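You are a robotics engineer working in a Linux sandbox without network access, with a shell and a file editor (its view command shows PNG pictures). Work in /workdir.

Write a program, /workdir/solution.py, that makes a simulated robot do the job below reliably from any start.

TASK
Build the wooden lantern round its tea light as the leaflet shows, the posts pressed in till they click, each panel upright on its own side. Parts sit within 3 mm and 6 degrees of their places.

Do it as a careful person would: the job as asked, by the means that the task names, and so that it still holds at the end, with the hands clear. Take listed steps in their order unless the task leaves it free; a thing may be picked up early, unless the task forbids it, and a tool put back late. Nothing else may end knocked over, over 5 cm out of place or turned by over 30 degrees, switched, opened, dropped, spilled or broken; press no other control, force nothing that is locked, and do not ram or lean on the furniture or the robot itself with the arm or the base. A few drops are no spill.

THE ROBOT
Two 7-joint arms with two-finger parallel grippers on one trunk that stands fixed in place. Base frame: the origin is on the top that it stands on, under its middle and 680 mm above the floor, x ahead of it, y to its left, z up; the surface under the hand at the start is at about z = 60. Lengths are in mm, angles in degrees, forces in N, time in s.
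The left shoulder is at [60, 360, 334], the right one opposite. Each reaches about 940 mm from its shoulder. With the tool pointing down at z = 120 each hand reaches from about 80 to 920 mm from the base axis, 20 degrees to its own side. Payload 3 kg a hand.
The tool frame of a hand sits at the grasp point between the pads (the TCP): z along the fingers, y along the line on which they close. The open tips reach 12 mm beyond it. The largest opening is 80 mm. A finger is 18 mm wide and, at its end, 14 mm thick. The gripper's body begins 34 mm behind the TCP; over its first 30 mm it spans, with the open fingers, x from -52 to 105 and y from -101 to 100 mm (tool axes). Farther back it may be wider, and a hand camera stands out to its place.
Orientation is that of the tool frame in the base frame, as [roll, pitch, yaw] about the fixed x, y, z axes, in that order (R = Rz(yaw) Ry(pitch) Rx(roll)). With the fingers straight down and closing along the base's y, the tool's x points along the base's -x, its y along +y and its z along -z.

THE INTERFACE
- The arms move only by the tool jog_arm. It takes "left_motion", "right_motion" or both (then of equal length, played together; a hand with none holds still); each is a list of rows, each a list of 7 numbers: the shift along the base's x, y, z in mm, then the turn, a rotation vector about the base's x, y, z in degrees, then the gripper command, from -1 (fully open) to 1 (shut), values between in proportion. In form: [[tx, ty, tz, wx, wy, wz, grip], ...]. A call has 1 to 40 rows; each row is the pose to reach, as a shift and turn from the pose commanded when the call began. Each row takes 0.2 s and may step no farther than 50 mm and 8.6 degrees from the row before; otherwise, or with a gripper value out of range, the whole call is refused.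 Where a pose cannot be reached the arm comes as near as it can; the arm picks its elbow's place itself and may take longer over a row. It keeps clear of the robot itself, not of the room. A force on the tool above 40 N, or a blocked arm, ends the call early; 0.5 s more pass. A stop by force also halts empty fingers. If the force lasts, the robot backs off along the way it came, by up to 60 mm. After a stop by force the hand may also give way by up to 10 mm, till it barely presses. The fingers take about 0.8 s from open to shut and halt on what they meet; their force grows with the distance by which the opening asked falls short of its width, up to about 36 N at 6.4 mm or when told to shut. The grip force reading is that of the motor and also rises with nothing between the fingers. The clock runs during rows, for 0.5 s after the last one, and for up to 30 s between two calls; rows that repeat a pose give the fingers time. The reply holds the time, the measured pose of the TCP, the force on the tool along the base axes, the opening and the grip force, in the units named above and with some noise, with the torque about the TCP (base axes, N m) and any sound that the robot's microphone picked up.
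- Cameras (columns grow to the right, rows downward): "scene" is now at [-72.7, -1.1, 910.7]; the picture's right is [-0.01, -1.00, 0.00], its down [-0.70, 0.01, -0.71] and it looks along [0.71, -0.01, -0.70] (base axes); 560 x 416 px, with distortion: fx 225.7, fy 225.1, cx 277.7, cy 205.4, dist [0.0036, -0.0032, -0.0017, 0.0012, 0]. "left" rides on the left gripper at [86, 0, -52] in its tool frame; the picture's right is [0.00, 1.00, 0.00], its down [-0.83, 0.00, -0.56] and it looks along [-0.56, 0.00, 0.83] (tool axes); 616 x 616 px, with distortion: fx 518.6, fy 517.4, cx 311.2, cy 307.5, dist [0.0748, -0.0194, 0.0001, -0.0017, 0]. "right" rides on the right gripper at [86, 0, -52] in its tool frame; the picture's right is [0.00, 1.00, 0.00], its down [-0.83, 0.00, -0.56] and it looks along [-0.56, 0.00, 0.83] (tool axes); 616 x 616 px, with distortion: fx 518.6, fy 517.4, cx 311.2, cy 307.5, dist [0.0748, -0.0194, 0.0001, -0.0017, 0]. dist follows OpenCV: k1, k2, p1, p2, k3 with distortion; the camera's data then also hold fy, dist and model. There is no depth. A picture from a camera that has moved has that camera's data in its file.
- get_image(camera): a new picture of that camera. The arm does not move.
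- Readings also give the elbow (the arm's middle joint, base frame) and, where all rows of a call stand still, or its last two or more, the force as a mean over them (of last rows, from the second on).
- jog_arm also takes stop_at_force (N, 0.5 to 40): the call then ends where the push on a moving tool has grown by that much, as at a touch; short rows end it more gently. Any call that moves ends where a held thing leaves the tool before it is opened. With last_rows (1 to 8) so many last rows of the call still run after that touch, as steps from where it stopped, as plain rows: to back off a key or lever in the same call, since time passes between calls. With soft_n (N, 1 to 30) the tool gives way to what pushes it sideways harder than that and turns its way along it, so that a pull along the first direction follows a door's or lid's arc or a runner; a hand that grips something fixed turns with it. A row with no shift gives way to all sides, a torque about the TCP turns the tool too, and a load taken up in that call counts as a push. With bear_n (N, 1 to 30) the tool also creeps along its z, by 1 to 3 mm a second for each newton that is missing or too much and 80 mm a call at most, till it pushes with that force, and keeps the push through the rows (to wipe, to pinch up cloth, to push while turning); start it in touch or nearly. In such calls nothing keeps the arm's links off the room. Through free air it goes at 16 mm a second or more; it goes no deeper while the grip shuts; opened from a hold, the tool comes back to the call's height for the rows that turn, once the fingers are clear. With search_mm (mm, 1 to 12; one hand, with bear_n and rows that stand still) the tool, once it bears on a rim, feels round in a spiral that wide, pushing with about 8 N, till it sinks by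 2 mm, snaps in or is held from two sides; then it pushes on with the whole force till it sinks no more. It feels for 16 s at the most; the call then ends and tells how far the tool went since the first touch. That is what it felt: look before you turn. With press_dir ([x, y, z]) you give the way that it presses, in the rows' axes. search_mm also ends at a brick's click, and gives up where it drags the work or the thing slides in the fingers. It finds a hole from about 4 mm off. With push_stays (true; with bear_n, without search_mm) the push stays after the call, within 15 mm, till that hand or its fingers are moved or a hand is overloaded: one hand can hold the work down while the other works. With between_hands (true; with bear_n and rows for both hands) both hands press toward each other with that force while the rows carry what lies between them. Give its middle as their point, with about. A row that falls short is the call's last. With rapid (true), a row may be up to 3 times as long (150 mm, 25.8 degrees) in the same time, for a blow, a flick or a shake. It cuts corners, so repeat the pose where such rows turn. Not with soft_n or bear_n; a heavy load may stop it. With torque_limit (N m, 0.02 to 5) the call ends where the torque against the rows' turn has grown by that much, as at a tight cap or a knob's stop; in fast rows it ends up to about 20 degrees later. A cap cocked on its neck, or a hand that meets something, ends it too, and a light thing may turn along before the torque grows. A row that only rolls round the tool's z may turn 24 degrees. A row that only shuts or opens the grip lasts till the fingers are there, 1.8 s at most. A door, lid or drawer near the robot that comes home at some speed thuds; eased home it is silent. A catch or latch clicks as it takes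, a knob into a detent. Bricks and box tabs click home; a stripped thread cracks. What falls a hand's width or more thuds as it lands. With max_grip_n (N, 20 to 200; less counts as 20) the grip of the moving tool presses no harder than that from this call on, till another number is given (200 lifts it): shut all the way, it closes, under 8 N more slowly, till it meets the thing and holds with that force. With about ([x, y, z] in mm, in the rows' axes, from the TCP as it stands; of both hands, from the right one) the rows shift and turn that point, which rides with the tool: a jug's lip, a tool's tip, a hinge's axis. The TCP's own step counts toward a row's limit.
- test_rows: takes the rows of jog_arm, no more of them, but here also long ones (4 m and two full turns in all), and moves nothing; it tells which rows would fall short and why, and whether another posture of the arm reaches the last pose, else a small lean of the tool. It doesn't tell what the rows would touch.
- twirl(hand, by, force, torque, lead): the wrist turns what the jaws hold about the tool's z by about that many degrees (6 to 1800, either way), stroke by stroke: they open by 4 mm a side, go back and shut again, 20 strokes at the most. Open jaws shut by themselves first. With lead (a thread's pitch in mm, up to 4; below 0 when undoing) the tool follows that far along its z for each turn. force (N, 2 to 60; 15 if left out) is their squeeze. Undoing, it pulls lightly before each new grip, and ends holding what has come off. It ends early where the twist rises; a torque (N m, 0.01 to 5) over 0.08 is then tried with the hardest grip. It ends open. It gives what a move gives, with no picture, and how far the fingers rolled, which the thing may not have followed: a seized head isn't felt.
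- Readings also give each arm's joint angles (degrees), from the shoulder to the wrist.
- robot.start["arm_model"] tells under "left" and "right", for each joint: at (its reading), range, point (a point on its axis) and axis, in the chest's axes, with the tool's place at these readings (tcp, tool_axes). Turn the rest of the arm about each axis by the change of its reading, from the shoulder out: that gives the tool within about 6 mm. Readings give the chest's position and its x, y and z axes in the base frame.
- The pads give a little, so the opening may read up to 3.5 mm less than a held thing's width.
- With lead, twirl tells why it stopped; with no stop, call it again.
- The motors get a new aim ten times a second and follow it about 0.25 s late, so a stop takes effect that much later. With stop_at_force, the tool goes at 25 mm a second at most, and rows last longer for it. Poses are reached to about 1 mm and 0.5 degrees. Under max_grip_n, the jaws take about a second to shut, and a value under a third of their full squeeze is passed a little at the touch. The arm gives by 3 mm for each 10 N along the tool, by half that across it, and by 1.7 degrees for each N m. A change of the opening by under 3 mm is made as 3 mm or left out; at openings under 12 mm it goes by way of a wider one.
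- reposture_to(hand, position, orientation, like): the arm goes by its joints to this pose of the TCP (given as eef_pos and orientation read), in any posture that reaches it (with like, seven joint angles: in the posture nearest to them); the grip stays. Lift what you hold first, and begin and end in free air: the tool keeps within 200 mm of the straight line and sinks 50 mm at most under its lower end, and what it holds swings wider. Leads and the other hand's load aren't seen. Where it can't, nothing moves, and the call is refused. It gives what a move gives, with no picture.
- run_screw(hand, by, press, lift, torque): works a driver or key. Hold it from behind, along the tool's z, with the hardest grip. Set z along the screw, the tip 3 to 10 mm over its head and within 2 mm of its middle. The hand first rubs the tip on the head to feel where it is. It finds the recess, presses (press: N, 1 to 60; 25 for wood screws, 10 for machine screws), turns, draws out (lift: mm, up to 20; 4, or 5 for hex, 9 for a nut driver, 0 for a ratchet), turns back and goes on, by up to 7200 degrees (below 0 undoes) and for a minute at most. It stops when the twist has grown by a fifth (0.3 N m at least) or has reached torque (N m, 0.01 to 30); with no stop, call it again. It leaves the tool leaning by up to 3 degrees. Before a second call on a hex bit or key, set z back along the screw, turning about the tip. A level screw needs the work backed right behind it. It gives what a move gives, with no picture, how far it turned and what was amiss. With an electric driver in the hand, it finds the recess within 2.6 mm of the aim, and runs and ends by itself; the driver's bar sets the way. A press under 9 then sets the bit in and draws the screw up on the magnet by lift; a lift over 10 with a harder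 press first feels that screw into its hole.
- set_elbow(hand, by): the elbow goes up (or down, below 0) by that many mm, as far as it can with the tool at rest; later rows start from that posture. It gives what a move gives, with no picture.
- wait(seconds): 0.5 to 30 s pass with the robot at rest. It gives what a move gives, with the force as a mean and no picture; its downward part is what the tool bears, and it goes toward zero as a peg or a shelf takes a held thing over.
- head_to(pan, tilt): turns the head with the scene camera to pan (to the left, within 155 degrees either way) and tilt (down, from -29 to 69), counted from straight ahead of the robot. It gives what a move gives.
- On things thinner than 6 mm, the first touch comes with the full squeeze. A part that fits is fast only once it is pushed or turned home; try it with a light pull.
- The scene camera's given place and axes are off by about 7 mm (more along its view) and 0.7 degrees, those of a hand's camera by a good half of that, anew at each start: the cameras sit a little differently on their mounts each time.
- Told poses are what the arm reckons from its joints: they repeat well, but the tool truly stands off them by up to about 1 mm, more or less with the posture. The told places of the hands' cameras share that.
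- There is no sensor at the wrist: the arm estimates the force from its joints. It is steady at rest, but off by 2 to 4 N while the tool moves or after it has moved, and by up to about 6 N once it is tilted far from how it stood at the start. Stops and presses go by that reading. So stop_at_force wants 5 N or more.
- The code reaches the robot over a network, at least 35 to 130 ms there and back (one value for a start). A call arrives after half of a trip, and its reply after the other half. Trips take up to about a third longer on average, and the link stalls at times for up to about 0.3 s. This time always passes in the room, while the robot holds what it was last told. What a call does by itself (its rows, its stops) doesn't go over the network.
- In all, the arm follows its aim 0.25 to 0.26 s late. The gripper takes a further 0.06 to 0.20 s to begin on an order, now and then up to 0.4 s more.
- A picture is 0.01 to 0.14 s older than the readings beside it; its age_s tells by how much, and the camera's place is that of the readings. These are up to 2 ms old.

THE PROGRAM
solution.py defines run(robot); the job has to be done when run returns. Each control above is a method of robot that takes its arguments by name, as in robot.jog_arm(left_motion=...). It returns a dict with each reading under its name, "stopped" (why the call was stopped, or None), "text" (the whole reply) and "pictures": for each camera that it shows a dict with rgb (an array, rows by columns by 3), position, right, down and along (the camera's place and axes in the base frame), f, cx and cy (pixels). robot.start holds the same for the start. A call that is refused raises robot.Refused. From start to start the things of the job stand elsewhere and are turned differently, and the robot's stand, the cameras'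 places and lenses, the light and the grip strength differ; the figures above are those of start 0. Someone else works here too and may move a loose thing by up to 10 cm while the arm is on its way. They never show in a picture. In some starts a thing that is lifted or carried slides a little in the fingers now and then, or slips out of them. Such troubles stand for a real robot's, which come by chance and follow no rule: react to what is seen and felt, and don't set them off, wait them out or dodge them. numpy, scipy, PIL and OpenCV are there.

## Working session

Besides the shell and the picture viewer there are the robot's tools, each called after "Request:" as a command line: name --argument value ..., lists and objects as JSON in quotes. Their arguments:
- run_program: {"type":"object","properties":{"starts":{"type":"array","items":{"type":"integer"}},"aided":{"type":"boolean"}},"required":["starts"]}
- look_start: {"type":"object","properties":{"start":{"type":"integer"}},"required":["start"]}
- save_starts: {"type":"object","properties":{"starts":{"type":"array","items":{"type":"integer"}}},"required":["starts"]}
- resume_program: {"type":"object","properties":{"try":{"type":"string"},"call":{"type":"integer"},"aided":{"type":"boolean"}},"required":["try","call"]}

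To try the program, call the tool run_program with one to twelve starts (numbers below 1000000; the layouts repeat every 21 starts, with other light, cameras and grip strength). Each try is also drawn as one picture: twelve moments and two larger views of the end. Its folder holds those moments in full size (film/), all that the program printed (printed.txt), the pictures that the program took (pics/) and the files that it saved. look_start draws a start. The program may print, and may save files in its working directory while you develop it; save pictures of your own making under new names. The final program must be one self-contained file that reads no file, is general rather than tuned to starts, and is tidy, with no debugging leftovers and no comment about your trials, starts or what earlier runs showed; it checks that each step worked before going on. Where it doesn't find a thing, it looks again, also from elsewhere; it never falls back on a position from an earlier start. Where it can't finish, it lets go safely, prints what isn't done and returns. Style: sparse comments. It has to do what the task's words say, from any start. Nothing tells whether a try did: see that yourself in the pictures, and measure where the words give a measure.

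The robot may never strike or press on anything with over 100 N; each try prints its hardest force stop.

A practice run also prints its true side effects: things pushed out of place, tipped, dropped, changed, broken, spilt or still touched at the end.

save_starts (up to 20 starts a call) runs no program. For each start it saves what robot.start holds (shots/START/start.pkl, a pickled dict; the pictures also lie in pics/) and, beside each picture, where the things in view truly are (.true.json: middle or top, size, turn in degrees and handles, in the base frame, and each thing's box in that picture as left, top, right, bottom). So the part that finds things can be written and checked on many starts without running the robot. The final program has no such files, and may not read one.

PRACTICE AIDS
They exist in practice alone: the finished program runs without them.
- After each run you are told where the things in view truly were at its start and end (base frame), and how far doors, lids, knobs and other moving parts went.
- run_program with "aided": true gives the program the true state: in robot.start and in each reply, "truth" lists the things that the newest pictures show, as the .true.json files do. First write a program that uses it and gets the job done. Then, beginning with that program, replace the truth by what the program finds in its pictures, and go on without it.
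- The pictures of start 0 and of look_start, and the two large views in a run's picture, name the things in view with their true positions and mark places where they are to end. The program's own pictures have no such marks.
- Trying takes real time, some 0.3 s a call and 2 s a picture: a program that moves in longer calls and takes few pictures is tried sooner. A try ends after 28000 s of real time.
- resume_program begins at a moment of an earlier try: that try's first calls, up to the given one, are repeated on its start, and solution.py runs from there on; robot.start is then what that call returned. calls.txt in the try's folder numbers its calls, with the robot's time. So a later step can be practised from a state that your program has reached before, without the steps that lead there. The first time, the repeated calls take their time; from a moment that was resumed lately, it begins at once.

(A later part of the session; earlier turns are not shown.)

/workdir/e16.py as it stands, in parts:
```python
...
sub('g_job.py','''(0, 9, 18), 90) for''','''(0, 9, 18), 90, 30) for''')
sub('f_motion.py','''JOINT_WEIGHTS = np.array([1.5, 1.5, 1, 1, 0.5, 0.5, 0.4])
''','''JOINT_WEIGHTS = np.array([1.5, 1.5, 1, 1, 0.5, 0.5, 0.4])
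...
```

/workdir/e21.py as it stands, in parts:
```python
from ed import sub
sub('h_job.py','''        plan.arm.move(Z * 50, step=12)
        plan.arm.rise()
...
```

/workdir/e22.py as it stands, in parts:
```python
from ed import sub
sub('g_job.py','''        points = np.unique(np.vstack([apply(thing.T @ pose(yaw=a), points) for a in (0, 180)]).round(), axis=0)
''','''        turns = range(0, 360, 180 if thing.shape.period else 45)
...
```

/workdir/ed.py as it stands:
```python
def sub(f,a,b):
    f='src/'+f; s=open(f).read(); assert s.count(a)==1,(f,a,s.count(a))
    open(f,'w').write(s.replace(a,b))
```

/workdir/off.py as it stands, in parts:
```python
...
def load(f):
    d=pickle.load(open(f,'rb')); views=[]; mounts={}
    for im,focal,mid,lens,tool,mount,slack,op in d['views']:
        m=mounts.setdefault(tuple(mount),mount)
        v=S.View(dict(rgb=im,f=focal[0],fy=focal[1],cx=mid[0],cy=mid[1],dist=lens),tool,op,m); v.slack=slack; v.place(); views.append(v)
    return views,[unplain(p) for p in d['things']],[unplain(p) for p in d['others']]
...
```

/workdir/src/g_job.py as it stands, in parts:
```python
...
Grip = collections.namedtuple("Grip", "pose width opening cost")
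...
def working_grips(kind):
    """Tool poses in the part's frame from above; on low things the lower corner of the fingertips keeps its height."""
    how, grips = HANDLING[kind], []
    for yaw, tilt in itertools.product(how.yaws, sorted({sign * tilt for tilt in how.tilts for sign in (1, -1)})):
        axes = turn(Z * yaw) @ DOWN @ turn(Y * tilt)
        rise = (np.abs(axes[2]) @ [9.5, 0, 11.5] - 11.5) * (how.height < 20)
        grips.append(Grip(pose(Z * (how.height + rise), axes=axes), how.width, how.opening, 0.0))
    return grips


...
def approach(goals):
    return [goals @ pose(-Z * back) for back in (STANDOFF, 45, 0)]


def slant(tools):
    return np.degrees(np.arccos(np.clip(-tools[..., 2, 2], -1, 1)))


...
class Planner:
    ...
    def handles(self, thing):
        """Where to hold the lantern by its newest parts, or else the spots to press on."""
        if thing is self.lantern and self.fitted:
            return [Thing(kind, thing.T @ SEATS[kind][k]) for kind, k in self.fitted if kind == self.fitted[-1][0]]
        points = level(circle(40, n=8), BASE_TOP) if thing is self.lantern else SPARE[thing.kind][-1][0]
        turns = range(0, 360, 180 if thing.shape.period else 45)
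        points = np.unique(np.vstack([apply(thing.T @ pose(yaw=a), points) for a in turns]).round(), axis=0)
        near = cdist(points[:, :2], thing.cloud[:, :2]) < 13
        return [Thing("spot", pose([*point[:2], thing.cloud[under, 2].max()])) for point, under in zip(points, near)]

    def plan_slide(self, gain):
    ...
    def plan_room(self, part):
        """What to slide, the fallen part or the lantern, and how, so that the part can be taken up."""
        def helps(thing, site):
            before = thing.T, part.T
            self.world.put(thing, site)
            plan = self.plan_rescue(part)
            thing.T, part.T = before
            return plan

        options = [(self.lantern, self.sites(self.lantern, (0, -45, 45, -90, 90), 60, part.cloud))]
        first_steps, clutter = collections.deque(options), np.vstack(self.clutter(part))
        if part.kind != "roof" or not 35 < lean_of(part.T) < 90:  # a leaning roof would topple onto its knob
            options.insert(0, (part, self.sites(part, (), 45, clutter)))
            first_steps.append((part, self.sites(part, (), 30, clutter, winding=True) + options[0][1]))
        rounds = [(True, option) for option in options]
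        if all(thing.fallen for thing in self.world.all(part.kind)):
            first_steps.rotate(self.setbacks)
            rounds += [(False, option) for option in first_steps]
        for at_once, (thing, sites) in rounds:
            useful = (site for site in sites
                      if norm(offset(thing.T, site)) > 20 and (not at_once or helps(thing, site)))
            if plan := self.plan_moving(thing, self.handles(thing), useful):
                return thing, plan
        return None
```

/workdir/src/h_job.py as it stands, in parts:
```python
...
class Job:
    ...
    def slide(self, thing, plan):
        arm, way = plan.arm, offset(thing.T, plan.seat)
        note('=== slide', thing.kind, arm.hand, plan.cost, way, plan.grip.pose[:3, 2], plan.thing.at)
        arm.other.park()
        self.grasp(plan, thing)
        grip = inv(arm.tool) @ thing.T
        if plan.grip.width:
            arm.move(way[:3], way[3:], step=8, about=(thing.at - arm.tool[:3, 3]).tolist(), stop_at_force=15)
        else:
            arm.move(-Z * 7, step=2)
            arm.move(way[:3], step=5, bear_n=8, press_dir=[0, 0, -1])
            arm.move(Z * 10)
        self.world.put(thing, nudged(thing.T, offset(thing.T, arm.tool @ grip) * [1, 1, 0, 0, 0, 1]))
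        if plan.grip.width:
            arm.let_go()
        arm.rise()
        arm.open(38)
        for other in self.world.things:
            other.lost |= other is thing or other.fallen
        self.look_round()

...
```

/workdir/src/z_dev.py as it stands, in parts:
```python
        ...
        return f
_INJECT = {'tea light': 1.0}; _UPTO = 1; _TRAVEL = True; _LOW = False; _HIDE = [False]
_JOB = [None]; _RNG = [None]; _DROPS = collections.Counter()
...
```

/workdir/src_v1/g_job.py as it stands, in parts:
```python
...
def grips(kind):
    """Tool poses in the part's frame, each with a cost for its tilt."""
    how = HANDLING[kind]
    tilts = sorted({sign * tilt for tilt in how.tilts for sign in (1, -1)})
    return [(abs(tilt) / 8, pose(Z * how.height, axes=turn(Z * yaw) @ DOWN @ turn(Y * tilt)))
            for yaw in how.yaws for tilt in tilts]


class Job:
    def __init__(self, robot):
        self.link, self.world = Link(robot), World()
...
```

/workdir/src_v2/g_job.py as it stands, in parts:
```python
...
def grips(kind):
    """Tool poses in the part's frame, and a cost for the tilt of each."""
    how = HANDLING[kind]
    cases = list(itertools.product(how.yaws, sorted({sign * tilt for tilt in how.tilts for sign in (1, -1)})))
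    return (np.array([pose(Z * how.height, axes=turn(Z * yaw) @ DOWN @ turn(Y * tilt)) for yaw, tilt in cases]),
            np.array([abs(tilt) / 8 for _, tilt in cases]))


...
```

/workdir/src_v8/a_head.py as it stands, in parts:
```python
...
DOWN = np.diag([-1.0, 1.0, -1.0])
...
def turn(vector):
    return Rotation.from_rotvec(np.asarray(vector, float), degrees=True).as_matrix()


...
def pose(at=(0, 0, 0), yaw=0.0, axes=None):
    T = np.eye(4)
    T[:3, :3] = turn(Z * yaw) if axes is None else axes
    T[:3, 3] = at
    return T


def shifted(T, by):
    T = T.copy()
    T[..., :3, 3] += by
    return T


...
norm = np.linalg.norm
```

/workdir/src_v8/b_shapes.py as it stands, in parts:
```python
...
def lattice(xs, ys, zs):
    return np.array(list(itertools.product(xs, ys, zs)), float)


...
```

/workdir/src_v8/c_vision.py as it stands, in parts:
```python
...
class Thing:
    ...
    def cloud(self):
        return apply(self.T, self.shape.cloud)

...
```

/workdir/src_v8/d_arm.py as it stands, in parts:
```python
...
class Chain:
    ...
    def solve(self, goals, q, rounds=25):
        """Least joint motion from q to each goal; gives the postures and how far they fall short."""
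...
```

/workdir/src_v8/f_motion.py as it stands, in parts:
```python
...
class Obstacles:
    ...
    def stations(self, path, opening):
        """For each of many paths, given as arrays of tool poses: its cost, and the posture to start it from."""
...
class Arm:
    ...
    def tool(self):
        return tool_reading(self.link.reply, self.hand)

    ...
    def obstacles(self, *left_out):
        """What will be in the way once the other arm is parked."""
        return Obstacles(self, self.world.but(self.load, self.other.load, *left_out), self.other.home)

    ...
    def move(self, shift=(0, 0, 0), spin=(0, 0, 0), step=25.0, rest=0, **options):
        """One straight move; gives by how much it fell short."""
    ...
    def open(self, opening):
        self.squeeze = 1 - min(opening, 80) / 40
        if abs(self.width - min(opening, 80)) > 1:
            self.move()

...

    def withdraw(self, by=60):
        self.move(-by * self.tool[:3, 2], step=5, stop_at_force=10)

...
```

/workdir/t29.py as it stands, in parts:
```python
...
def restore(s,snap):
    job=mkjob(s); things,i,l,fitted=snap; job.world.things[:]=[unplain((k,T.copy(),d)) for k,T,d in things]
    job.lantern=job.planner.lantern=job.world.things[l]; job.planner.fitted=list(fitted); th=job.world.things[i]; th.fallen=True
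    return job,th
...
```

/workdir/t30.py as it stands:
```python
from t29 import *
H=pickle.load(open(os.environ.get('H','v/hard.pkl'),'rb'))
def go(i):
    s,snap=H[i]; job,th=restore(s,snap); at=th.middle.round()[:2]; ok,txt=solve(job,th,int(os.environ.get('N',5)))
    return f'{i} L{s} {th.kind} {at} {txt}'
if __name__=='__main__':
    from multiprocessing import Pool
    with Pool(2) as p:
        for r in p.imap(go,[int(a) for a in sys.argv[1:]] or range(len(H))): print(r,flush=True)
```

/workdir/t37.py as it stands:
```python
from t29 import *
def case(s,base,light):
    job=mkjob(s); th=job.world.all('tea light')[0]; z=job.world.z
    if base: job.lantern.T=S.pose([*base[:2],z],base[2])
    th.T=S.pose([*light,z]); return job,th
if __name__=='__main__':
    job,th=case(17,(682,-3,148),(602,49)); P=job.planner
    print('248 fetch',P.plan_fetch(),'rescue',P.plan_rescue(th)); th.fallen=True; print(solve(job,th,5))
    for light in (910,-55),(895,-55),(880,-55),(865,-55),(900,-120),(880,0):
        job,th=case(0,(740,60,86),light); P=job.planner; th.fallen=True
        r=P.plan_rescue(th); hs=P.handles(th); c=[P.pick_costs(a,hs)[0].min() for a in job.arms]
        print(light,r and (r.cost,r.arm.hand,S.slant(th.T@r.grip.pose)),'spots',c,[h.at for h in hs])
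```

View /workdir/v/a.png

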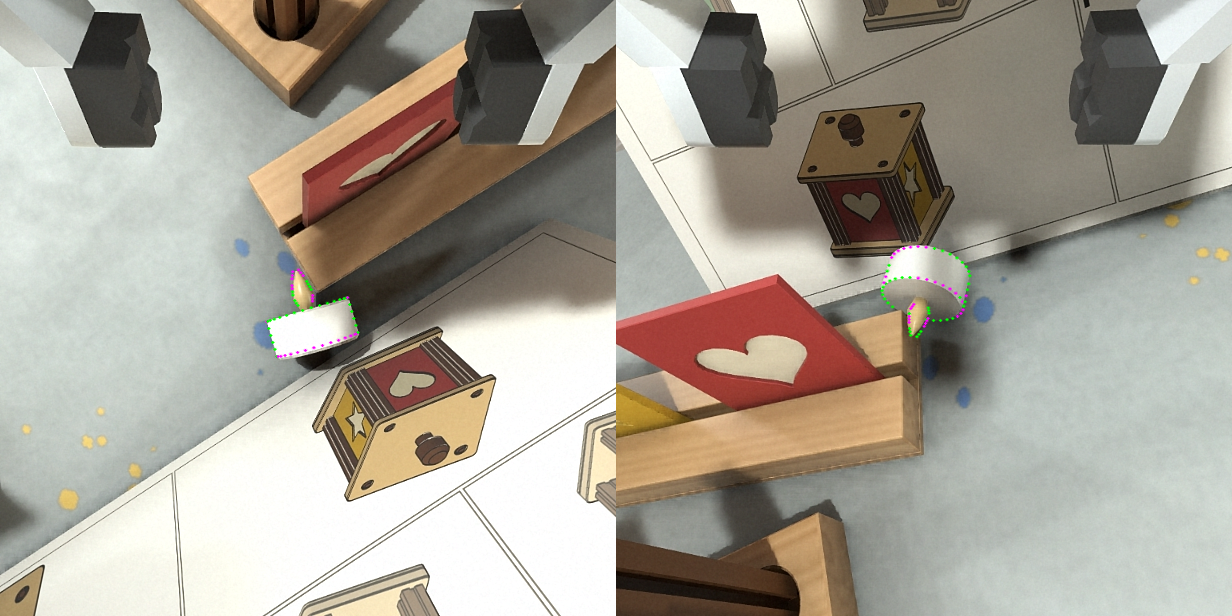

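```bash
cd /workdir && cat > t44.py <<'E'
from t37 import *
s,snap=pickle.load(open('v/c17.pkl','rb')); job,th=restore(s,snap); P=job.planner
hs=P.handles(th); tip=S.lattice((-9.5,9.5),(-15,15),[11.5])
for h in hs[3],hs[5]:
  for roll in 0,-20,20,-35,35:
    G=[];I=[]
    for yaw in range(0,360,15):
        for tilt in range(-45,46,15):
            R=S.turn(S.Z*yaw)@S.DOWN@S.turn(S.Y*tilt)@S.turn(S.X*roll)
            G.append(S.pose(h.at+S.Z*(5-(tip@R.T)[:,2].min()),axes=R)); I.append((yaw,tilt))
    G=np.array(G)
    for arm in job.arms:
        c,q=arm.obstacles().stations(S.approach(G)+[S.shifted(G,S.Z*50)],0)
        ok=np.nonzero(np.isfinite(c))[0]
        if len(ok): print(h.at,roll,arm.hand,[(I[k],round(c[k],1)) for k in ok[np.argsort(c[ok])][:5]],len(ok))
E
timeout 560 python t44.py | sed 's/np.float64//g'
```

```text
[586.   -72.    97.17] -20 left [((165, 0), (2.5))] 1
[586.   -72.    97.17] -20 right [((120, 15), (2.9)), ((165, 0), (3.0))] 2
[586.   -72.    97.17] 20 left [((300, -15), (2.7))] 1
[586.   -72.    97.17] 20 right [((300, -15), (3.2))] 1
[586.   -72.    97.17] -35 left [((165, 0), (0.6)), ((180, -15), (1.0)), ((180, -30), (1.6)), ((165, -15), (2.0)), ((120, 30), (2.2))] 8
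[586.   -72.    97.17] -35 right [((165, 0), (0.8)), ((150, 15), (1.2)), ((180, -15), (1.4)), ((135, 15), (1.6)), ((150, 0), (2.5))] 6
[586.   -72.    97.17] 35 left [((0, 30), (1.6)), ((285, -30), (2.5)), ((300, -30), (2.8))] 3
[589.   -60.    94.57] -20 left [((75, 45), (0.9)), ((165, 0), (1.4)), ((180, 0), (1.8)), ((195, -30), (1.9)), ((195, -15), (2.7))] 6
[589.   -60.    94.57] -20 right [((165, 0), (1.9)), ((180, -15), (2.9)), ((195, -15), (3.1)), ((195, -30), (3.1))] 4
[589.   -60.    94.57] 20 left [((15, 30), (1.9)), ((15, 45), (2.6)), ((30, 45), (2.7))] 3
[589.   -60.    94.57] 20 right [((15, 30), (3.1))] 1
[589.   -60.    94.57] -35 left [((165, 0), (0.4)), ((165, -15), (0.4)), ((90, 45), (0.6)), ((180, -15), (0.8)), ((150, 0), (0.9))] 10
[589.   -60.    94.57] -35 right [((165, 0), (0.6)), ((135, 15), (1.0)), ((150, 0), (1.4)), ((180, -15), (1.4)), ((150, 15), (1.5))] 6
[589.   -60.    94.57] 35 left [((285, -30), (1.0)), ((0, 30), (1.2)), ((300, -15), (1.2)), ((0, 45), (2.3)), ((330, 15), (2.6))] 5
```

```bash
cd /workdir && cp -r src src_v9 && cat > e23.py <<'E'
from ed import sub
sub('g_job.py','''    for yaw, tilt in itertools.product(how.yaws, sorted({sign * tilt for tilt in how.tilts for sign in (1, -1)})):
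        axes = turn(Z * yaw) @ DOWN @ turn(Y * tilt)
        rise = (np.abs(axes[2]) @ [9.5, 0, 11.5] - 11.5) * (how.height < 20)
        grips.append(Grip(pose(Z * (how.height + rise), axes=axes), how.width, how.opening, 0.0))
    return grips
''','''    tilts = sorted({sign * tilt for tilt in how.tilts for sign in (1, -1)})
    for roll, yaw, tilt in itertools.product((0,) if how.width else (0, -33, 33), how.yaws, tilts):
        axes = turn(Z * yaw) @ DOWN @ turn(Y * tilt) @ turn(X * roll)
        rise = (np.abs(axes[2]) @ [9.5, 14, 11.5] - 11.5) * (how.height < 20)
        grips.append(Grip(pose(Z * (how.height + rise), axes=axes), how.width, how.opening, 0.0))
    return [grip for grip in grips if slant(grip.pose) < 60]
''')
E
python e23.py && grep -c . o2.txt; grep -h FAIL o2.txt | cut -c1-60 | head -30; cat > t45.py <<'E'
from t37 import *
s,snap=pickle.load(open('v/c17.pkl','rb')); job,th=restore(s,snap); print(solve(job,th,3),flush=True)
job,th=case(17,(736,10,145),(586,66)); th.fallen=True; print(solve(job,th,3),flush=True)
E
timeout 500 python t45.py
```

```text
8
(True, 'D(45 75 0),23 16s')
(True, 'D(30 -30 0),4 18s')
```

```bash
cd /workdir && sed -i "s/_INJECT = {'tea light': 1.0}; _UPTO = 1; _TRAVEL = True;/_INJECT = {}; _UPTO = 1; _TRAVEL = False;/" src/z_dev.py && ./build.sh && sed -n 90,98p runs/037_start17/calls.txt && python -c "
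import pickle
from off import *
print(len(pickle.load(open('v/hard.pkl','rb'))),len(pickle.load(open('v/hard2.pkl','rb'))))"; (N=4 nohup python t30.py > o1.txt 2>&1 &)
```

```text
2331 solution.py
90 169.8 s jog_arm
91 171.6 s reposture_to
92 172.7 s jog_arm
93 175.3 s jog_arm
94 176.5 s jog_arm
95 178.3 s jog_arm
96 180.6 s reposture_to
97 181.6 s wait
98 181.7 s get_image
177 86
```

Request:
resume_program --try "037_start17" --call 95 --aided true

```text
start 17: the program ran to its end; ended at 2155 s after 850 calls; force stops 0; side effects: none; picture: runs/038_start17/film.png
truly, at the start (base frame, mm): lantern base middle [856.0, 55.0, 66.0], turned 142.0 degrees; battery tea light middle [644.0, 31.0, 78.0], turned 56.0 degrees; fir panel middle [631.0, 144.0, 109.0], turned 86.0 degrees; house panel middle [638.0, 248.0, 109.0], turned 86.0 degrees; star panel middle [632.0, -233.0, 109.0], turned 91.0 degrees; heart panel middle [630.0, -129.0, 109.0], turned 91.0 degrees; lantern roof middle [835.0, 289.0, 77.0], turned -99.0 degrees; corner post middle [787.0, -173.0, 118.0], turned 106.0 degrees; corner post middle [730.0, -191.0, 118.0], turned 106.0 degrees; corner post middle [770.0, -116.0, 118.0], turned 106.0 degrees; corner post middle [713.0, -133.0, 118.0], turned 106.0 degrees; panel holder middle [634.0, 196.0, 71.0], turned 86.0 degrees; panel holder middle [631.0, -181.0, 71.0], turned 91.0 degrees; leaflet middle [469.0, 12.0, 193.0], turned 93.0 degrees; post holder middle [750.0, -153.0, 71.0], turned 106.0 degrees; letter t type middle [695.0, -410.0, 72.0], turned 83.0 degrees
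truly, at the end (base frame, mm): lantern base middle [756.0, 27.0, 66.0], turned 160.0 degrees; battery tea light middle [596.0, -67.0, 79.0], turned 76.0 degrees; fir panel middle [634.0, 160.0, 109.0], turned 88.0 degrees; house panel middle [637.0, 264.0, 109.0], turned 88.0 degrees; star panel middle [632.0, -233.0, 109.0], turned 91.0 degrees; heart panel middle [630.0, -129.0, 109.0], turned 91.0 degrees; lantern roof middle [835.0, 289.0, 77.0], turned -99.0 degrees; corner post middle [787.0, -173.0, 118.0], turned 106.0 degrees; corner post middle [730.0, -191.0, 118.0], turned 106.0 degrees; corner post middle [770.0, -116.0, 118.0], turned 106.0 degrees; corner post middle [713.0, -133.0, 118.0], turned 106.0 degrees; leaflet middle [506.0, -650.0, 193.0], turned 90.0 degrees
Setback: neither arm can fit the tea light.
Not done: tea light, post, post, post, post, fir, house, star, heart, roof.
```

```bash
cd /workdir; grep -h "TRUE battery\|=== \|!!!\|stopped\|TRUE fir" runs/038_start17/log.txt | cut -c1-170 | sed -n 1,45p; grep -h -m2 -A26 "=== slide" runs/038_start17/log.txt | grep -v "kept\|TRUE" | cut -c1-190 | sed -n 1,40p
```

```text
      TRUE battery tea light 594 -74 79 75 90
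      TRUE fir panel 631 144 109 86 0
!!! TROUBLE neither arm can fit the tea light 
=== slide tea light left 5.35 [ 75. 120.   0.   0.   0.   0.] [-0.46 -0.36 -0.81] [591.   -54.    93.57]
      TRUE fir panel 634 157 109 88 0
=== slide tea light left 6.78 [15. 60.  0.  0.  0.  0.] [-0.36 -0.46 -0.81] [590.   -59.    94.65]
=== slide tea light left 5.65 [ 75. 120.   0.   0.   0.   0.] [-0.46 -0.36 -0.81] [591.   -54.    93.47]
      TRUE fir panel 634 160 109 88 0
=== slide tea light left 6.25 [15. 60.  0.  0.  0.  0.] [-0.36 -0.46 -0.81] [590.   -59.    94.65]
=== slide tea light left 5.98 [15. 60.  0.  0.  0.  0.] [-0.36 -0.46 -0.81] [590.   -55.    93.94]
=== slide tea light left 7.37 [15. 60.  0.  0.  0.  0.] [-0.54 -0.59 -0.59] [590.   -54.    94.17]
=== slide tea light left 8.63 [ 75. 120.   0.   0.   0.   0.] [-0.46 -0.36 -0.81] [589.   -59.    93.86]
=== slide tea light left 6.73 [15. 60.  0.  0.  0.  0.] [-0.36 -0.46 -0.81] [591.   -54.    94.92]
=== slide tea light left 6.14 [15. 60.  0.  0.  0.  0.] [-0.36 -0.46 -0.81] [589.   -59.    94.34]
=== slide tea light left 5.96 [15. 60.  0.  0.  0.  0.] [-0.54 -0.59 -0.59] [590.  -54.   94.1]
=== slide tea light left 6.40 [15. 60.  0.  0.  0.  0.] [-0.36 -0.46 -0.81] [589.   -59.    94.09]
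=== slide tea light left 5.12 [15. 60.  0.  0.  0.  0.] [-0.36 -0.46 -0.81] [590.   -54.    94.63]
=== slide tea light left 7.14 [15. 60.  0.  0.  0.  0.] [-0.54 -0.59 -0.59] [588.   -59.    94.28]
      TRUE battery tea light 594 -74 79 76 91
      TRUE battery tea light 596 -67 79 76 90
=== slide tea light left 4.04 [15. 60.  0.  0.  0.  0.] [-0.36 -0.46 -0.81] [591.   -53.    95.59]
=== slide tea light left 4.39 [15. 60.  0.  0.  0.  0.] [-0.36 -0.46 -0.81] [590.   -52.    94.54]
=== slide tea light left 5.62 [ 75. 120.   0.   0.   0.   0.] [-0.46 -0.36 -0.81] [592.   -47.    93.61]
=== slide tea light left 5.35 [ 75. 120.   0.   0.   0.   0.] [-0.46 -0.36 -0.81] [592.   -48.    93.27]
=== slide tea light left 5.35 [ 75. 120.   0.   0.   0.   0.] [-0.46 -0.36 -0.81] [591.   -54.    93.57]
  #65 t347.2 rep r [ 412.   -607.    479.98] -> [ 412.8 -607.1  480.3] F [1.8 0.8 2.9] w 60.00 0.10 0.20 
  #66 t350.0 jog l [0. 0. 0. 0. 0. 0. 1.] -> [412.  606.9 479.8] F [-2.1  0.4  3.5] w 0.00 5.10  
  #67 t352.5 rep l [644.48 360.19 381.6 ] -> [644.6 359.6 381.3] F [-3.   0.5  3.2] w 0.00 4.90 0.10 
  #68 t355.2 rep l [641.63 -14.05 206.82] -> [641.7 -14.2 206.8] F [-2.7  1.6  2.7] w 0.00 4.10 2.70 
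track tea light 0.73 72 [ 0.04  0.26  0.43 -0.04 -0.2   0.07] [577.86 -69.42  77.57] 75.54
  #71 t359.2 jog l [-23.3  -17.74 -39.84  -0.15  -0.02  -0.07   1.  ] -> [617.9 -32.1 166.6] F [-2.6  2.1  3.7] w 0.00 4.90  
track tea light 0.77 70 [ 0.09 -0.2   0.39 -0.05 -0.12  0.09] [577.95 -69.62  77.95] 75.62
  #74 t362.7 jog l [-14.61 -11.9  -25.59  -0.2   -0.13   0.01   1.  ] -> [603.5 -43.5 141.3] F [-1.7  0.6  3.8] w 0.00 4.40  
track tea light 0.76 69 [ 0.37  0.18 -0.02 -0.06 -0.27  0.19] [578.32 -69.43  77.94] 75.81
  #77 t365.7 jog l [-10.82  -8.9  -19.34   0.22  -0.34   0.2    1.  ] -> [593.  -52.4 121.8] F [-0.1  0.1  2.1] w 0.00 4.80  
  #78 t366.9 jog l [-2.01 -1.17 -3.2   0.22 -0.34  0.2   1.  ] -> [590.9 -53.4 118.5] F [-2.8  0.3  1.6] w 0.00 5.00  
  #79 t367.7 jog l [ 0.09 -0.17  0.1  -0.32  0.08  0.17  1.  ] -> [591.2 -54.3 118.6] F [-2.9  0.7  2.2] w 0.00 4.60  
  #80 t368.4 jog l [-0.21  0.73  0.    0.17  0.15 -0.32  1.  ] -> [591.3 -53.3 118.6] F [-2.8 -0.3  2.2] w 0.00 4.80  
  #81 t369.6 jog l [0. 0. 0. 0. 0. 0. 1.] -> [591.3 -53.3 118.6] F [-2.9 -0.3  2.3] w 0.00 4.80  
  #82 t371.0 jog l [-0. -0. -7.  0.  0.  0.  1.] -> [590.6 -53.4 112.1] F [-3.3  0.1  2.6] w 0.00 4.80  
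  #83 t377.3 jog l [ 75. 120.   0.   0.   0.   0.   1.] -> [666.1  67.1  82.3] F [-4.6 -2.9  8. ] w 0.00 4.10  
  #84 t378.1 jog l [ 0.  0. 10.  0.  0.  0.  1.] -> [665.9  66.7  90.9] F [-2.4 -1.6  0.9] w 0.00 4.50  
  #85 t381.0 jog l [  0.     0.   142.46   0.     0.     0.     1.  ] -> [665.8  67.4 234.4] F [-3.9 -1.4  1.4] w 0.00 4.50  
  #86 t382.2 jog l [0.   0.   0.   0.   0.   0.   0.05] -> [665.9  67.3 234. ] F [-4.  -1.6  1.7] w 38.00 0.00  
--
=== slide tea light left 6.78 [15. 60.  0.  0.  0.  0.] [-0.36 -0.46 -0.81] [590.   -59.    94.65]
  #108 t442.9 jog l [0. 0. 0. 0. 0. 0. 1.] -> [659.4 -51.  204.6] F [-3.7  4.5  4.9] w 0.00 26.70  
  #109 t446.8 rep l [629.95  -8.37 207.9 ] -> [629.6  -8.7 207.8] F [-2.7 -0.9  3.1] w 0.00 26.10 1.30 
track tea light 0.82 73 [-0.01  0.11  0.47  0.03  0.15 -0.81] [578.45 -68.93  78.68] 74.11
  #112 t450.9 jog l [-17.16 -23.09 -40.     0.25   0.17  -0.98   1.  ] -> [612.2 -31.4 167.4] F [-1.7  0.1  1.7] w 0.00 26.50  
track tea light 0.80 71 [-0.03  0.12 -0.14 -0.07 -0.29  0.03] [578.41 -68.81  78.54] 74.14
  #115 t454.3 jog l [-12.12 -15.04 -25.75  -0.3   -0.07   0.07   1.  ] -> [601.2 -45.8 141.5] F [-1.8  1.5  2.3] w 0.00 26.60  
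track tea light 0.78 68 [ 0.08  0.1  -0.17 -0.08 -0.26 -0.1 ] [578.5  -68.71  78.37] 74.04
  #118 t457.3 jog l [ -9.83 -11.14 -19.43   0.11  -0.38  -0.05   1.  ] -> [590.6 -57.2 122.4] F [-1.6  0.5  3.4] w 0.00 26.10  
  #119 t458.5 jog l [-0.69 -1.57 -3.38  0.11 -0.38  0.05  1.  ] -> [590.6 -59.5 118.8] F [-3.1  0.9  3.5] w 0.00 26.70  
  #120 t459.2 jog l [-0.69  0.73  0.22 -0.39  0.11 -0.03  1.  ] -> [589.6 -58.5 118.8] F [-3.3  0.5  3.6] w 0.00 25.80  
  #121 t460.4 jog l [0. 0. 0. 0. 0. 0. 1.] -> [589.6 -58.5 118.6] F [-3.3  0.6  3.6] w 0.00 26.30  
  #122 t461.8 jog l [-0. -0. -7.  0.  0.  0.  1.] -> [589.5 -58.4 112.6] F [-2.4 -0.7  3.6] w 0.00 26.00  
  #123 t464.9 jog l [15. 60.  0.  0.  0.  0.  1.] -> [604.8   1.4  97. ] F [-2.4 -0.5  3.5] w 0.00 26.50  
  #124 t465.7 jog l [ 0.  0. 10.  0.  0.  0.  1.] -> [604.5   1.3 107.3] F [-2.9  1.1  1.3] w 0.00 27.00  
  #125 t468.4 jog l [  0.     0.   126.23   0.     0.     0.     1.  ] -> [603.8   1.7 233.7] F [-2.9  1.2  3.2] w 0.00 26.40  
  #126 t469.6 jog l [0.   0.   0.   0.   0.   0.   0.05] -> [603.9   1.8 233.5] F [-2.9  1.2  3.3] w 38.00 0.00  
  #127 t472.4 rep l [575.57 -34.14 368.2 ] -> [575.2 -34.3 368.3] F [-4.2 -0.3  1.8] w 38.00 0.10 2.70 
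  #130 t475.7 rep l [631.8  145.97 322.42] -> [631.9 145.6 322.4] F [-2.7 -0.7  2.9] w 38.00 0.00 0.20 
```

```bash
cd /workdir && pkill -f "python t30.py"; echo "with lean: $(grep -c . o1.txt) cases, $(grep -c FAIL o1.txt) stuck"; cp o1.txt o_roll.txt; cp src_v9/g_job.py src/g_job.py && cat > e24.py <<'E'
from ed import sub
sub('h_job.py','''            arm.move(-Z * 7, step=2)
            arm.move(way[:3], step=5, bear_n=8, press_dir=[0, 0, -1])
            arm.move(Z * 10)
''','''            arm.drag(way[:3])
''')
sub('f_motion.py','''    def withdraw(self, by=60):''','''    def drag(self, way):
        """Presses on what lies under the fingers and draws it along, till they arrive or come off it."""
        self.move(-Z * 7, step=2)
        start, legs = self.tool[:3, 3], 1 + int(norm(way) / 35)
        for k in range(1, legs + 1):
            self.move((start + way * k / legs - self.tool[:3, 3]) * [1, 1, 0], step=5, bear_n=8, press_dir=[0, 0, -1])
            if self.link.stopped or self.tool[2, 3] < start[2] - 7:
                break
        self.move(Z * 10)

    def withdraw(self, by=60):''')
sub('g_job.py','''        first_steps, clutter = collections.deque(options), np.vstack(self.clutter(part))
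''','''        in_the_way = cdist(part.cloud, self.lantern.cloud).min() < 110
        first_steps, clutter = collections.deque(options if in_the_way else []), np.vstack(self.clutter(part))
''')
sub('g_job.py','''        near = cdist(points[:, :2], thing.cloud[:, :2]) < 13
        return [Thing("spot", pose([*point[:2], thing.cloud[under, 2].max()])) for point, under in zip(points, near)]
''','''        tops = np.where(cdist(points[:, :2], thing.cloud[:, :2]) < 13, thing.cloud[:, 2], -np.inf).max(1)
        on_top = tops - points[:, 2] < (tops - points[:, 2]).min() + 8
        return [Thing("spot", pose(spot)) for spot in np.c_[points[:, :2], tops][on_top]]
''')
E
python e24.py && sed -n '/def handles/,/def plan_slide/p' src/g_job.py && (N=4 nohup python t30.py > o1.txt 2>&1 &) ; sleep 500; grep -c . o1.txt; grep -c FAIL o1.txt
```

```text
with lean: 105 cases, 8 stuck
    def handles(self, thing):
        """Where to hold the lantern by its newest parts, or else the spots to press on."""
        if thing is self.lantern and self.fitted:
            return [Thing(kind, thing.T @ SEATS[kind][k]) for kind, k in self.fitted if kind == self.fitted[-1][0]]
        points = level(circle(40, n=8), BASE_TOP) if thing is self.lantern else SPARE[thing.kind][-1][0]
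        turns = range(0, 360, 180 if thing.shape.period else 45)
        points = np.unique(np.vstack([apply(thing.T @ pose(yaw=a), points) for a in turns]).round(), axis=0)
        tops = np.where(cdist(points[:, :2], thing.cloud[:, :2]) < 13, thing.cloud[:, 2], -np.inf).max(1)
        on_top = tops - points[:, 2] < (tops - points[:, 2]).min() + 8
        return [Thing("spot", pose(spot)) for spot in np.c_[points[:, :2], tops][on_top]]

    def plan_slide(self, gain):
10
1
```

```bash
cd /workdir && cat o1.txt | tail -30; pgrep -fa t30.py | head; ls; wc -l src/*.py; cat build.sh
```

```text
0 L0 tea light [912. -55.] L(-180 -30 0),-,-,-,FAIL 531s
1 L0 tea light [908. -67.] L(-180 -30 0),-,-,-,FAIL 311s
2 L0 post [ 722. -210.] D(-90 210 0),21 28s
3 L0 post [ 716. -191.] D(-75 150 0),16 29s
4 L0 post [ 952. -196.] -,-,-,-,FAIL 210s
5 L0 post [ 880. -155.] D(0 90 0),D(-135 -15 0),15 85s
6 L0 post [ 915. -177.] D(-15 105 0),D(-120 -15 0),22 95s
7 L0 post [ 917. -205.] D(0 105 0),D(-150 15 0),18 88s
8 L0 fir [813. -56.] D(-105 -15 0),39 40s
105 L12 house [377. -68.] D(60 30 0),21 55s
106 L13 post [147.  53.] L(0 -30 0),D(-15 30 0),D(15 45 0),24 116s
107 L13 post [355. 125.] D(15 30 0),L(0 -90 0),D(15 30 0),19 163s
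108 L13 post [329. 116.] D(30 30 0),D(-45 15 0),19 107s
109 L13 post [222. 362.] D(90 15 0),18 28s
110 L13 fir [117. -59.] D(-30 -60 0),D(30 90 0),34 115s
111 L13 star [108. 175.] D(0 -45 0),L(0 -30 0),D(-15 -30 0),L(-15 -60 0),FAIL 231s
112 L13 star [153. -79.] D(15 -30 0),47 43s
113 L13 heart [426. -49.] D(-60 -75 0),21 66s
114 L14 post [154. 196.] D(105 30 0),17 25s
115 L14 post [416.  10.] L(-165 15 0),24 43s
116 L14 post [113. 223.] D(150 15 0),16 19s
117 L14 fir [ 356. -208.] D(-45 30 0),31 69s
__pycache__
build.sh
col.py
crop.py
dev.py
e1.py
e10.py
e11.py
e12.py
e13.py
e14.py
e15.py
e16.py
e17.py
e18.py
e19.py
e2.py
e20.py
e21.py
e22.py
e23.py
e24.py
e3.py
e4.py
e5.py
e6.py
e7.py
e8.py
e9.py
ed.py
exp1.py
hz.py
kv.py
leafs.py
lg.sh
lib.py
m2.py
mont.py
o1.txt
o2.txt
o_roll.txt
off.py
pics
probe1.py
probe2.py
runs
shots
solution.py
src
src_v1
src_v2
src_v3
src_v4
src_v5
src_v6
src_v7
src_v8
src_v9
st.py
start0
sv.py
t1.py
t10.py
t11.py
t12.py
t13.py
t14.py
t15.py
t16.py
t17.py
t18.py
t19.py
t2.py
t20.py
t21.py
t22.py
t22b.py
t23.py
t24.py
t25.py
t26.py
t27.py
t28.py
t29.py
t3.py
t30.py
t31.py
t32.py
t33.py
t34.py
t35.py
t36.py
t37.py
t38.py
t39.py
t4.py
t40.py
t41.py
t42.py
t43.py
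t44.py
t45.py
t5.py
t6.py
t7.py
t8.py
t9.py
tab.py
ts.py
v
    77 src/a_head.py
   268 src/b_shapes.py
   425 src/c_vision.py
    99 src/d_arm.py
   167 src/e_world.py
   304 src/f_motion.py
   385 src/g_job.py
   511 src/h_job.py
   104 src/z_dev.py
  2340 total
#!/bin/bash
cd /workdir
if [ "$1" = final ]; then cat src/[a-y]_*.py | grep -v '^ *\(note\|keep\)(' > solution.py; else cat src/[a-z]_*.py > solution.py; fi
python -m py_compile solution.py && wc -l solution.py
```

```bash
cd /workdir && pkill -f "t30.py"; sleep 1; pgrep -fa t30.py; diff -ru src_v9 src | grep -v '^Only' | head -200
```

```text
diff -ru src_v9/f_motion.py src/f_motion.py
--- src_v9/f_motion.py	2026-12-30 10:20:00.260145407 +0000
+++ src/f_motion.py	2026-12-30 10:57:58.599883557 +0000
@@ -258,6 +258,16 @@
         if lowest < self.world.z + 130:
             self.move(Z * (self.world.z + 140 - lowest), step=12)
 
+    def drag(self, way):
+        """Presses on what lies under the fingers and draws it along, till they arrive or come off it."""
+        self.move(-Z * 7, step=2)
+        start, legs = self.tool[:3, 3], 1 + int(norm(way) / 35)
+        for k in range(1, legs + 1):
+            self.move((start + way * k / legs - self.tool[:3, 3]) * [1, 1, 0], step=5, bear_n=8, press_dir=[0, 0, -1])
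+            if self.link.stopped or self.tool[2, 3] < start[2] - 7:
+                break
+        self.move(Z * 10)
+
     def withdraw(self, by=60):
         self.move(-by * self.tool[:3, 2], step=5, stop_at_force=10)
 
diff -ru src_v9/g_job.py src/g_job.py
--- src_v9/g_job.py	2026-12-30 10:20:00.260260267 +0000
+++ src/g_job.py	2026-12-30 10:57:58.600184247 +0000
@@ -345,8 +345,9 @@
         points = level(circle(40, n=8), BASE_TOP) if thing is self.lantern else SPARE[thing.kind][-1][0]
         turns = range(0, 360, 180 if thing.shape.period else 45)
         points = np.unique(np.vstack([apply(thing.T @ pose(yaw=a), points) for a in turns]).round(), axis=0)
-        near = cdist(points[:, :2], thing.cloud[:, :2]) < 13
-        return [Thing("spot", pose([*point[:2], thing.cloud[under, 2].max()])) for point, under in zip(points, near)]
+        tops = np.where(cdist(points[:, :2], thing.cloud[:, :2]) < 13, thing.cloud[:, 2], -np.inf).max(1)
+        on_top = tops - points[:, 2] < (tops - points[:, 2]).min() + 8
+        return [Thing("spot", pose(spot)) for spot in np.c_[points[:, :2], tops][on_top]]
 
     def plan_slide(self, gain):
         """How to slide the lantern to a site that makes the steps to come cheaper by at least `gain`."""
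@@ -367,7 +368,8 @@
             return plan
 
         options = [(self.lantern, self.sites(self.lantern, (0, -45, 45, -90, 90), 60, part.cloud))]
-        first_steps, clutter = collections.deque(options), np.vstack(self.clutter(part))
+        in_the_way = cdist(part.cloud, self.lantern.cloud).min() < 110
+        first_steps, clutter = collections.deque(options if in_the_way else []), np.vstack(self.clutter(part))
         if part.kind != "roof" or not 35 < lean_of(part.T) < 90:  # a leaning roof would topple onto its knob
             options.insert(0, (part, self.sites(part, (), 45, clutter)))
             first_steps.append((part, self.sites(part, (), 30, clutter, winding=True) + options[0][1]))
diff -ru src_v9/h_job.py src/h_job.py
--- src_v9/h_job.py	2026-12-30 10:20:00.260343247 +0000
+++ src/h_job.py	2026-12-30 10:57:58.599408327 +0000
@@ -185,9 +185,7 @@
         if plan.grip.width:
             arm.move(way[:3], way[3:], step=8, about=(thing.at - arm.tool[:3, 3]).tolist(), stop_at_force=15)
         else:
-            arm.move(-Z * 7, step=2)
-            arm.move(way[:3], step=5, bear_n=8, press_dir=[0, 0, -1])
-            arm.move(Z * 10)
+            arm.drag(way[:3])
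         self.world.put(thing, nudged(thing.T, offset(thing.T, arm.tool @ grip) * [1, 1, 0, 0, 0, 1]))
         if plan.grip.width:
             arm.let_go()
diff -ru src_v9/z_dev.py src/z_dev.py
--- src_v9/z_dev.py	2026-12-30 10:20:00.260374327 +0000
+++ src/z_dev.py	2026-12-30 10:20:44.765037954 +0000
@@ -67,7 +67,7 @@
                 _TRUTH[n] = (L + _TRUTH.get(n, []))[:8] if len(L) > 1 or n in ('corner post', 'panel holder', 'leaflet') else L
             return r
         return f
-_INJECT = {'tea light': 1.0}; _UPTO = 1; _TRAVEL = True; _LOW = False; _HIDE = [False]
+_INJECT = {}; _UPTO = 1; _TRAVEL = False; _LOW = False; _HIDE = [False]
 _JOB = [None]; _RNG = [None]; _DROPS = collections.Counter()
 _jinit = Job.__init__
 def _ji(self, robot):
```

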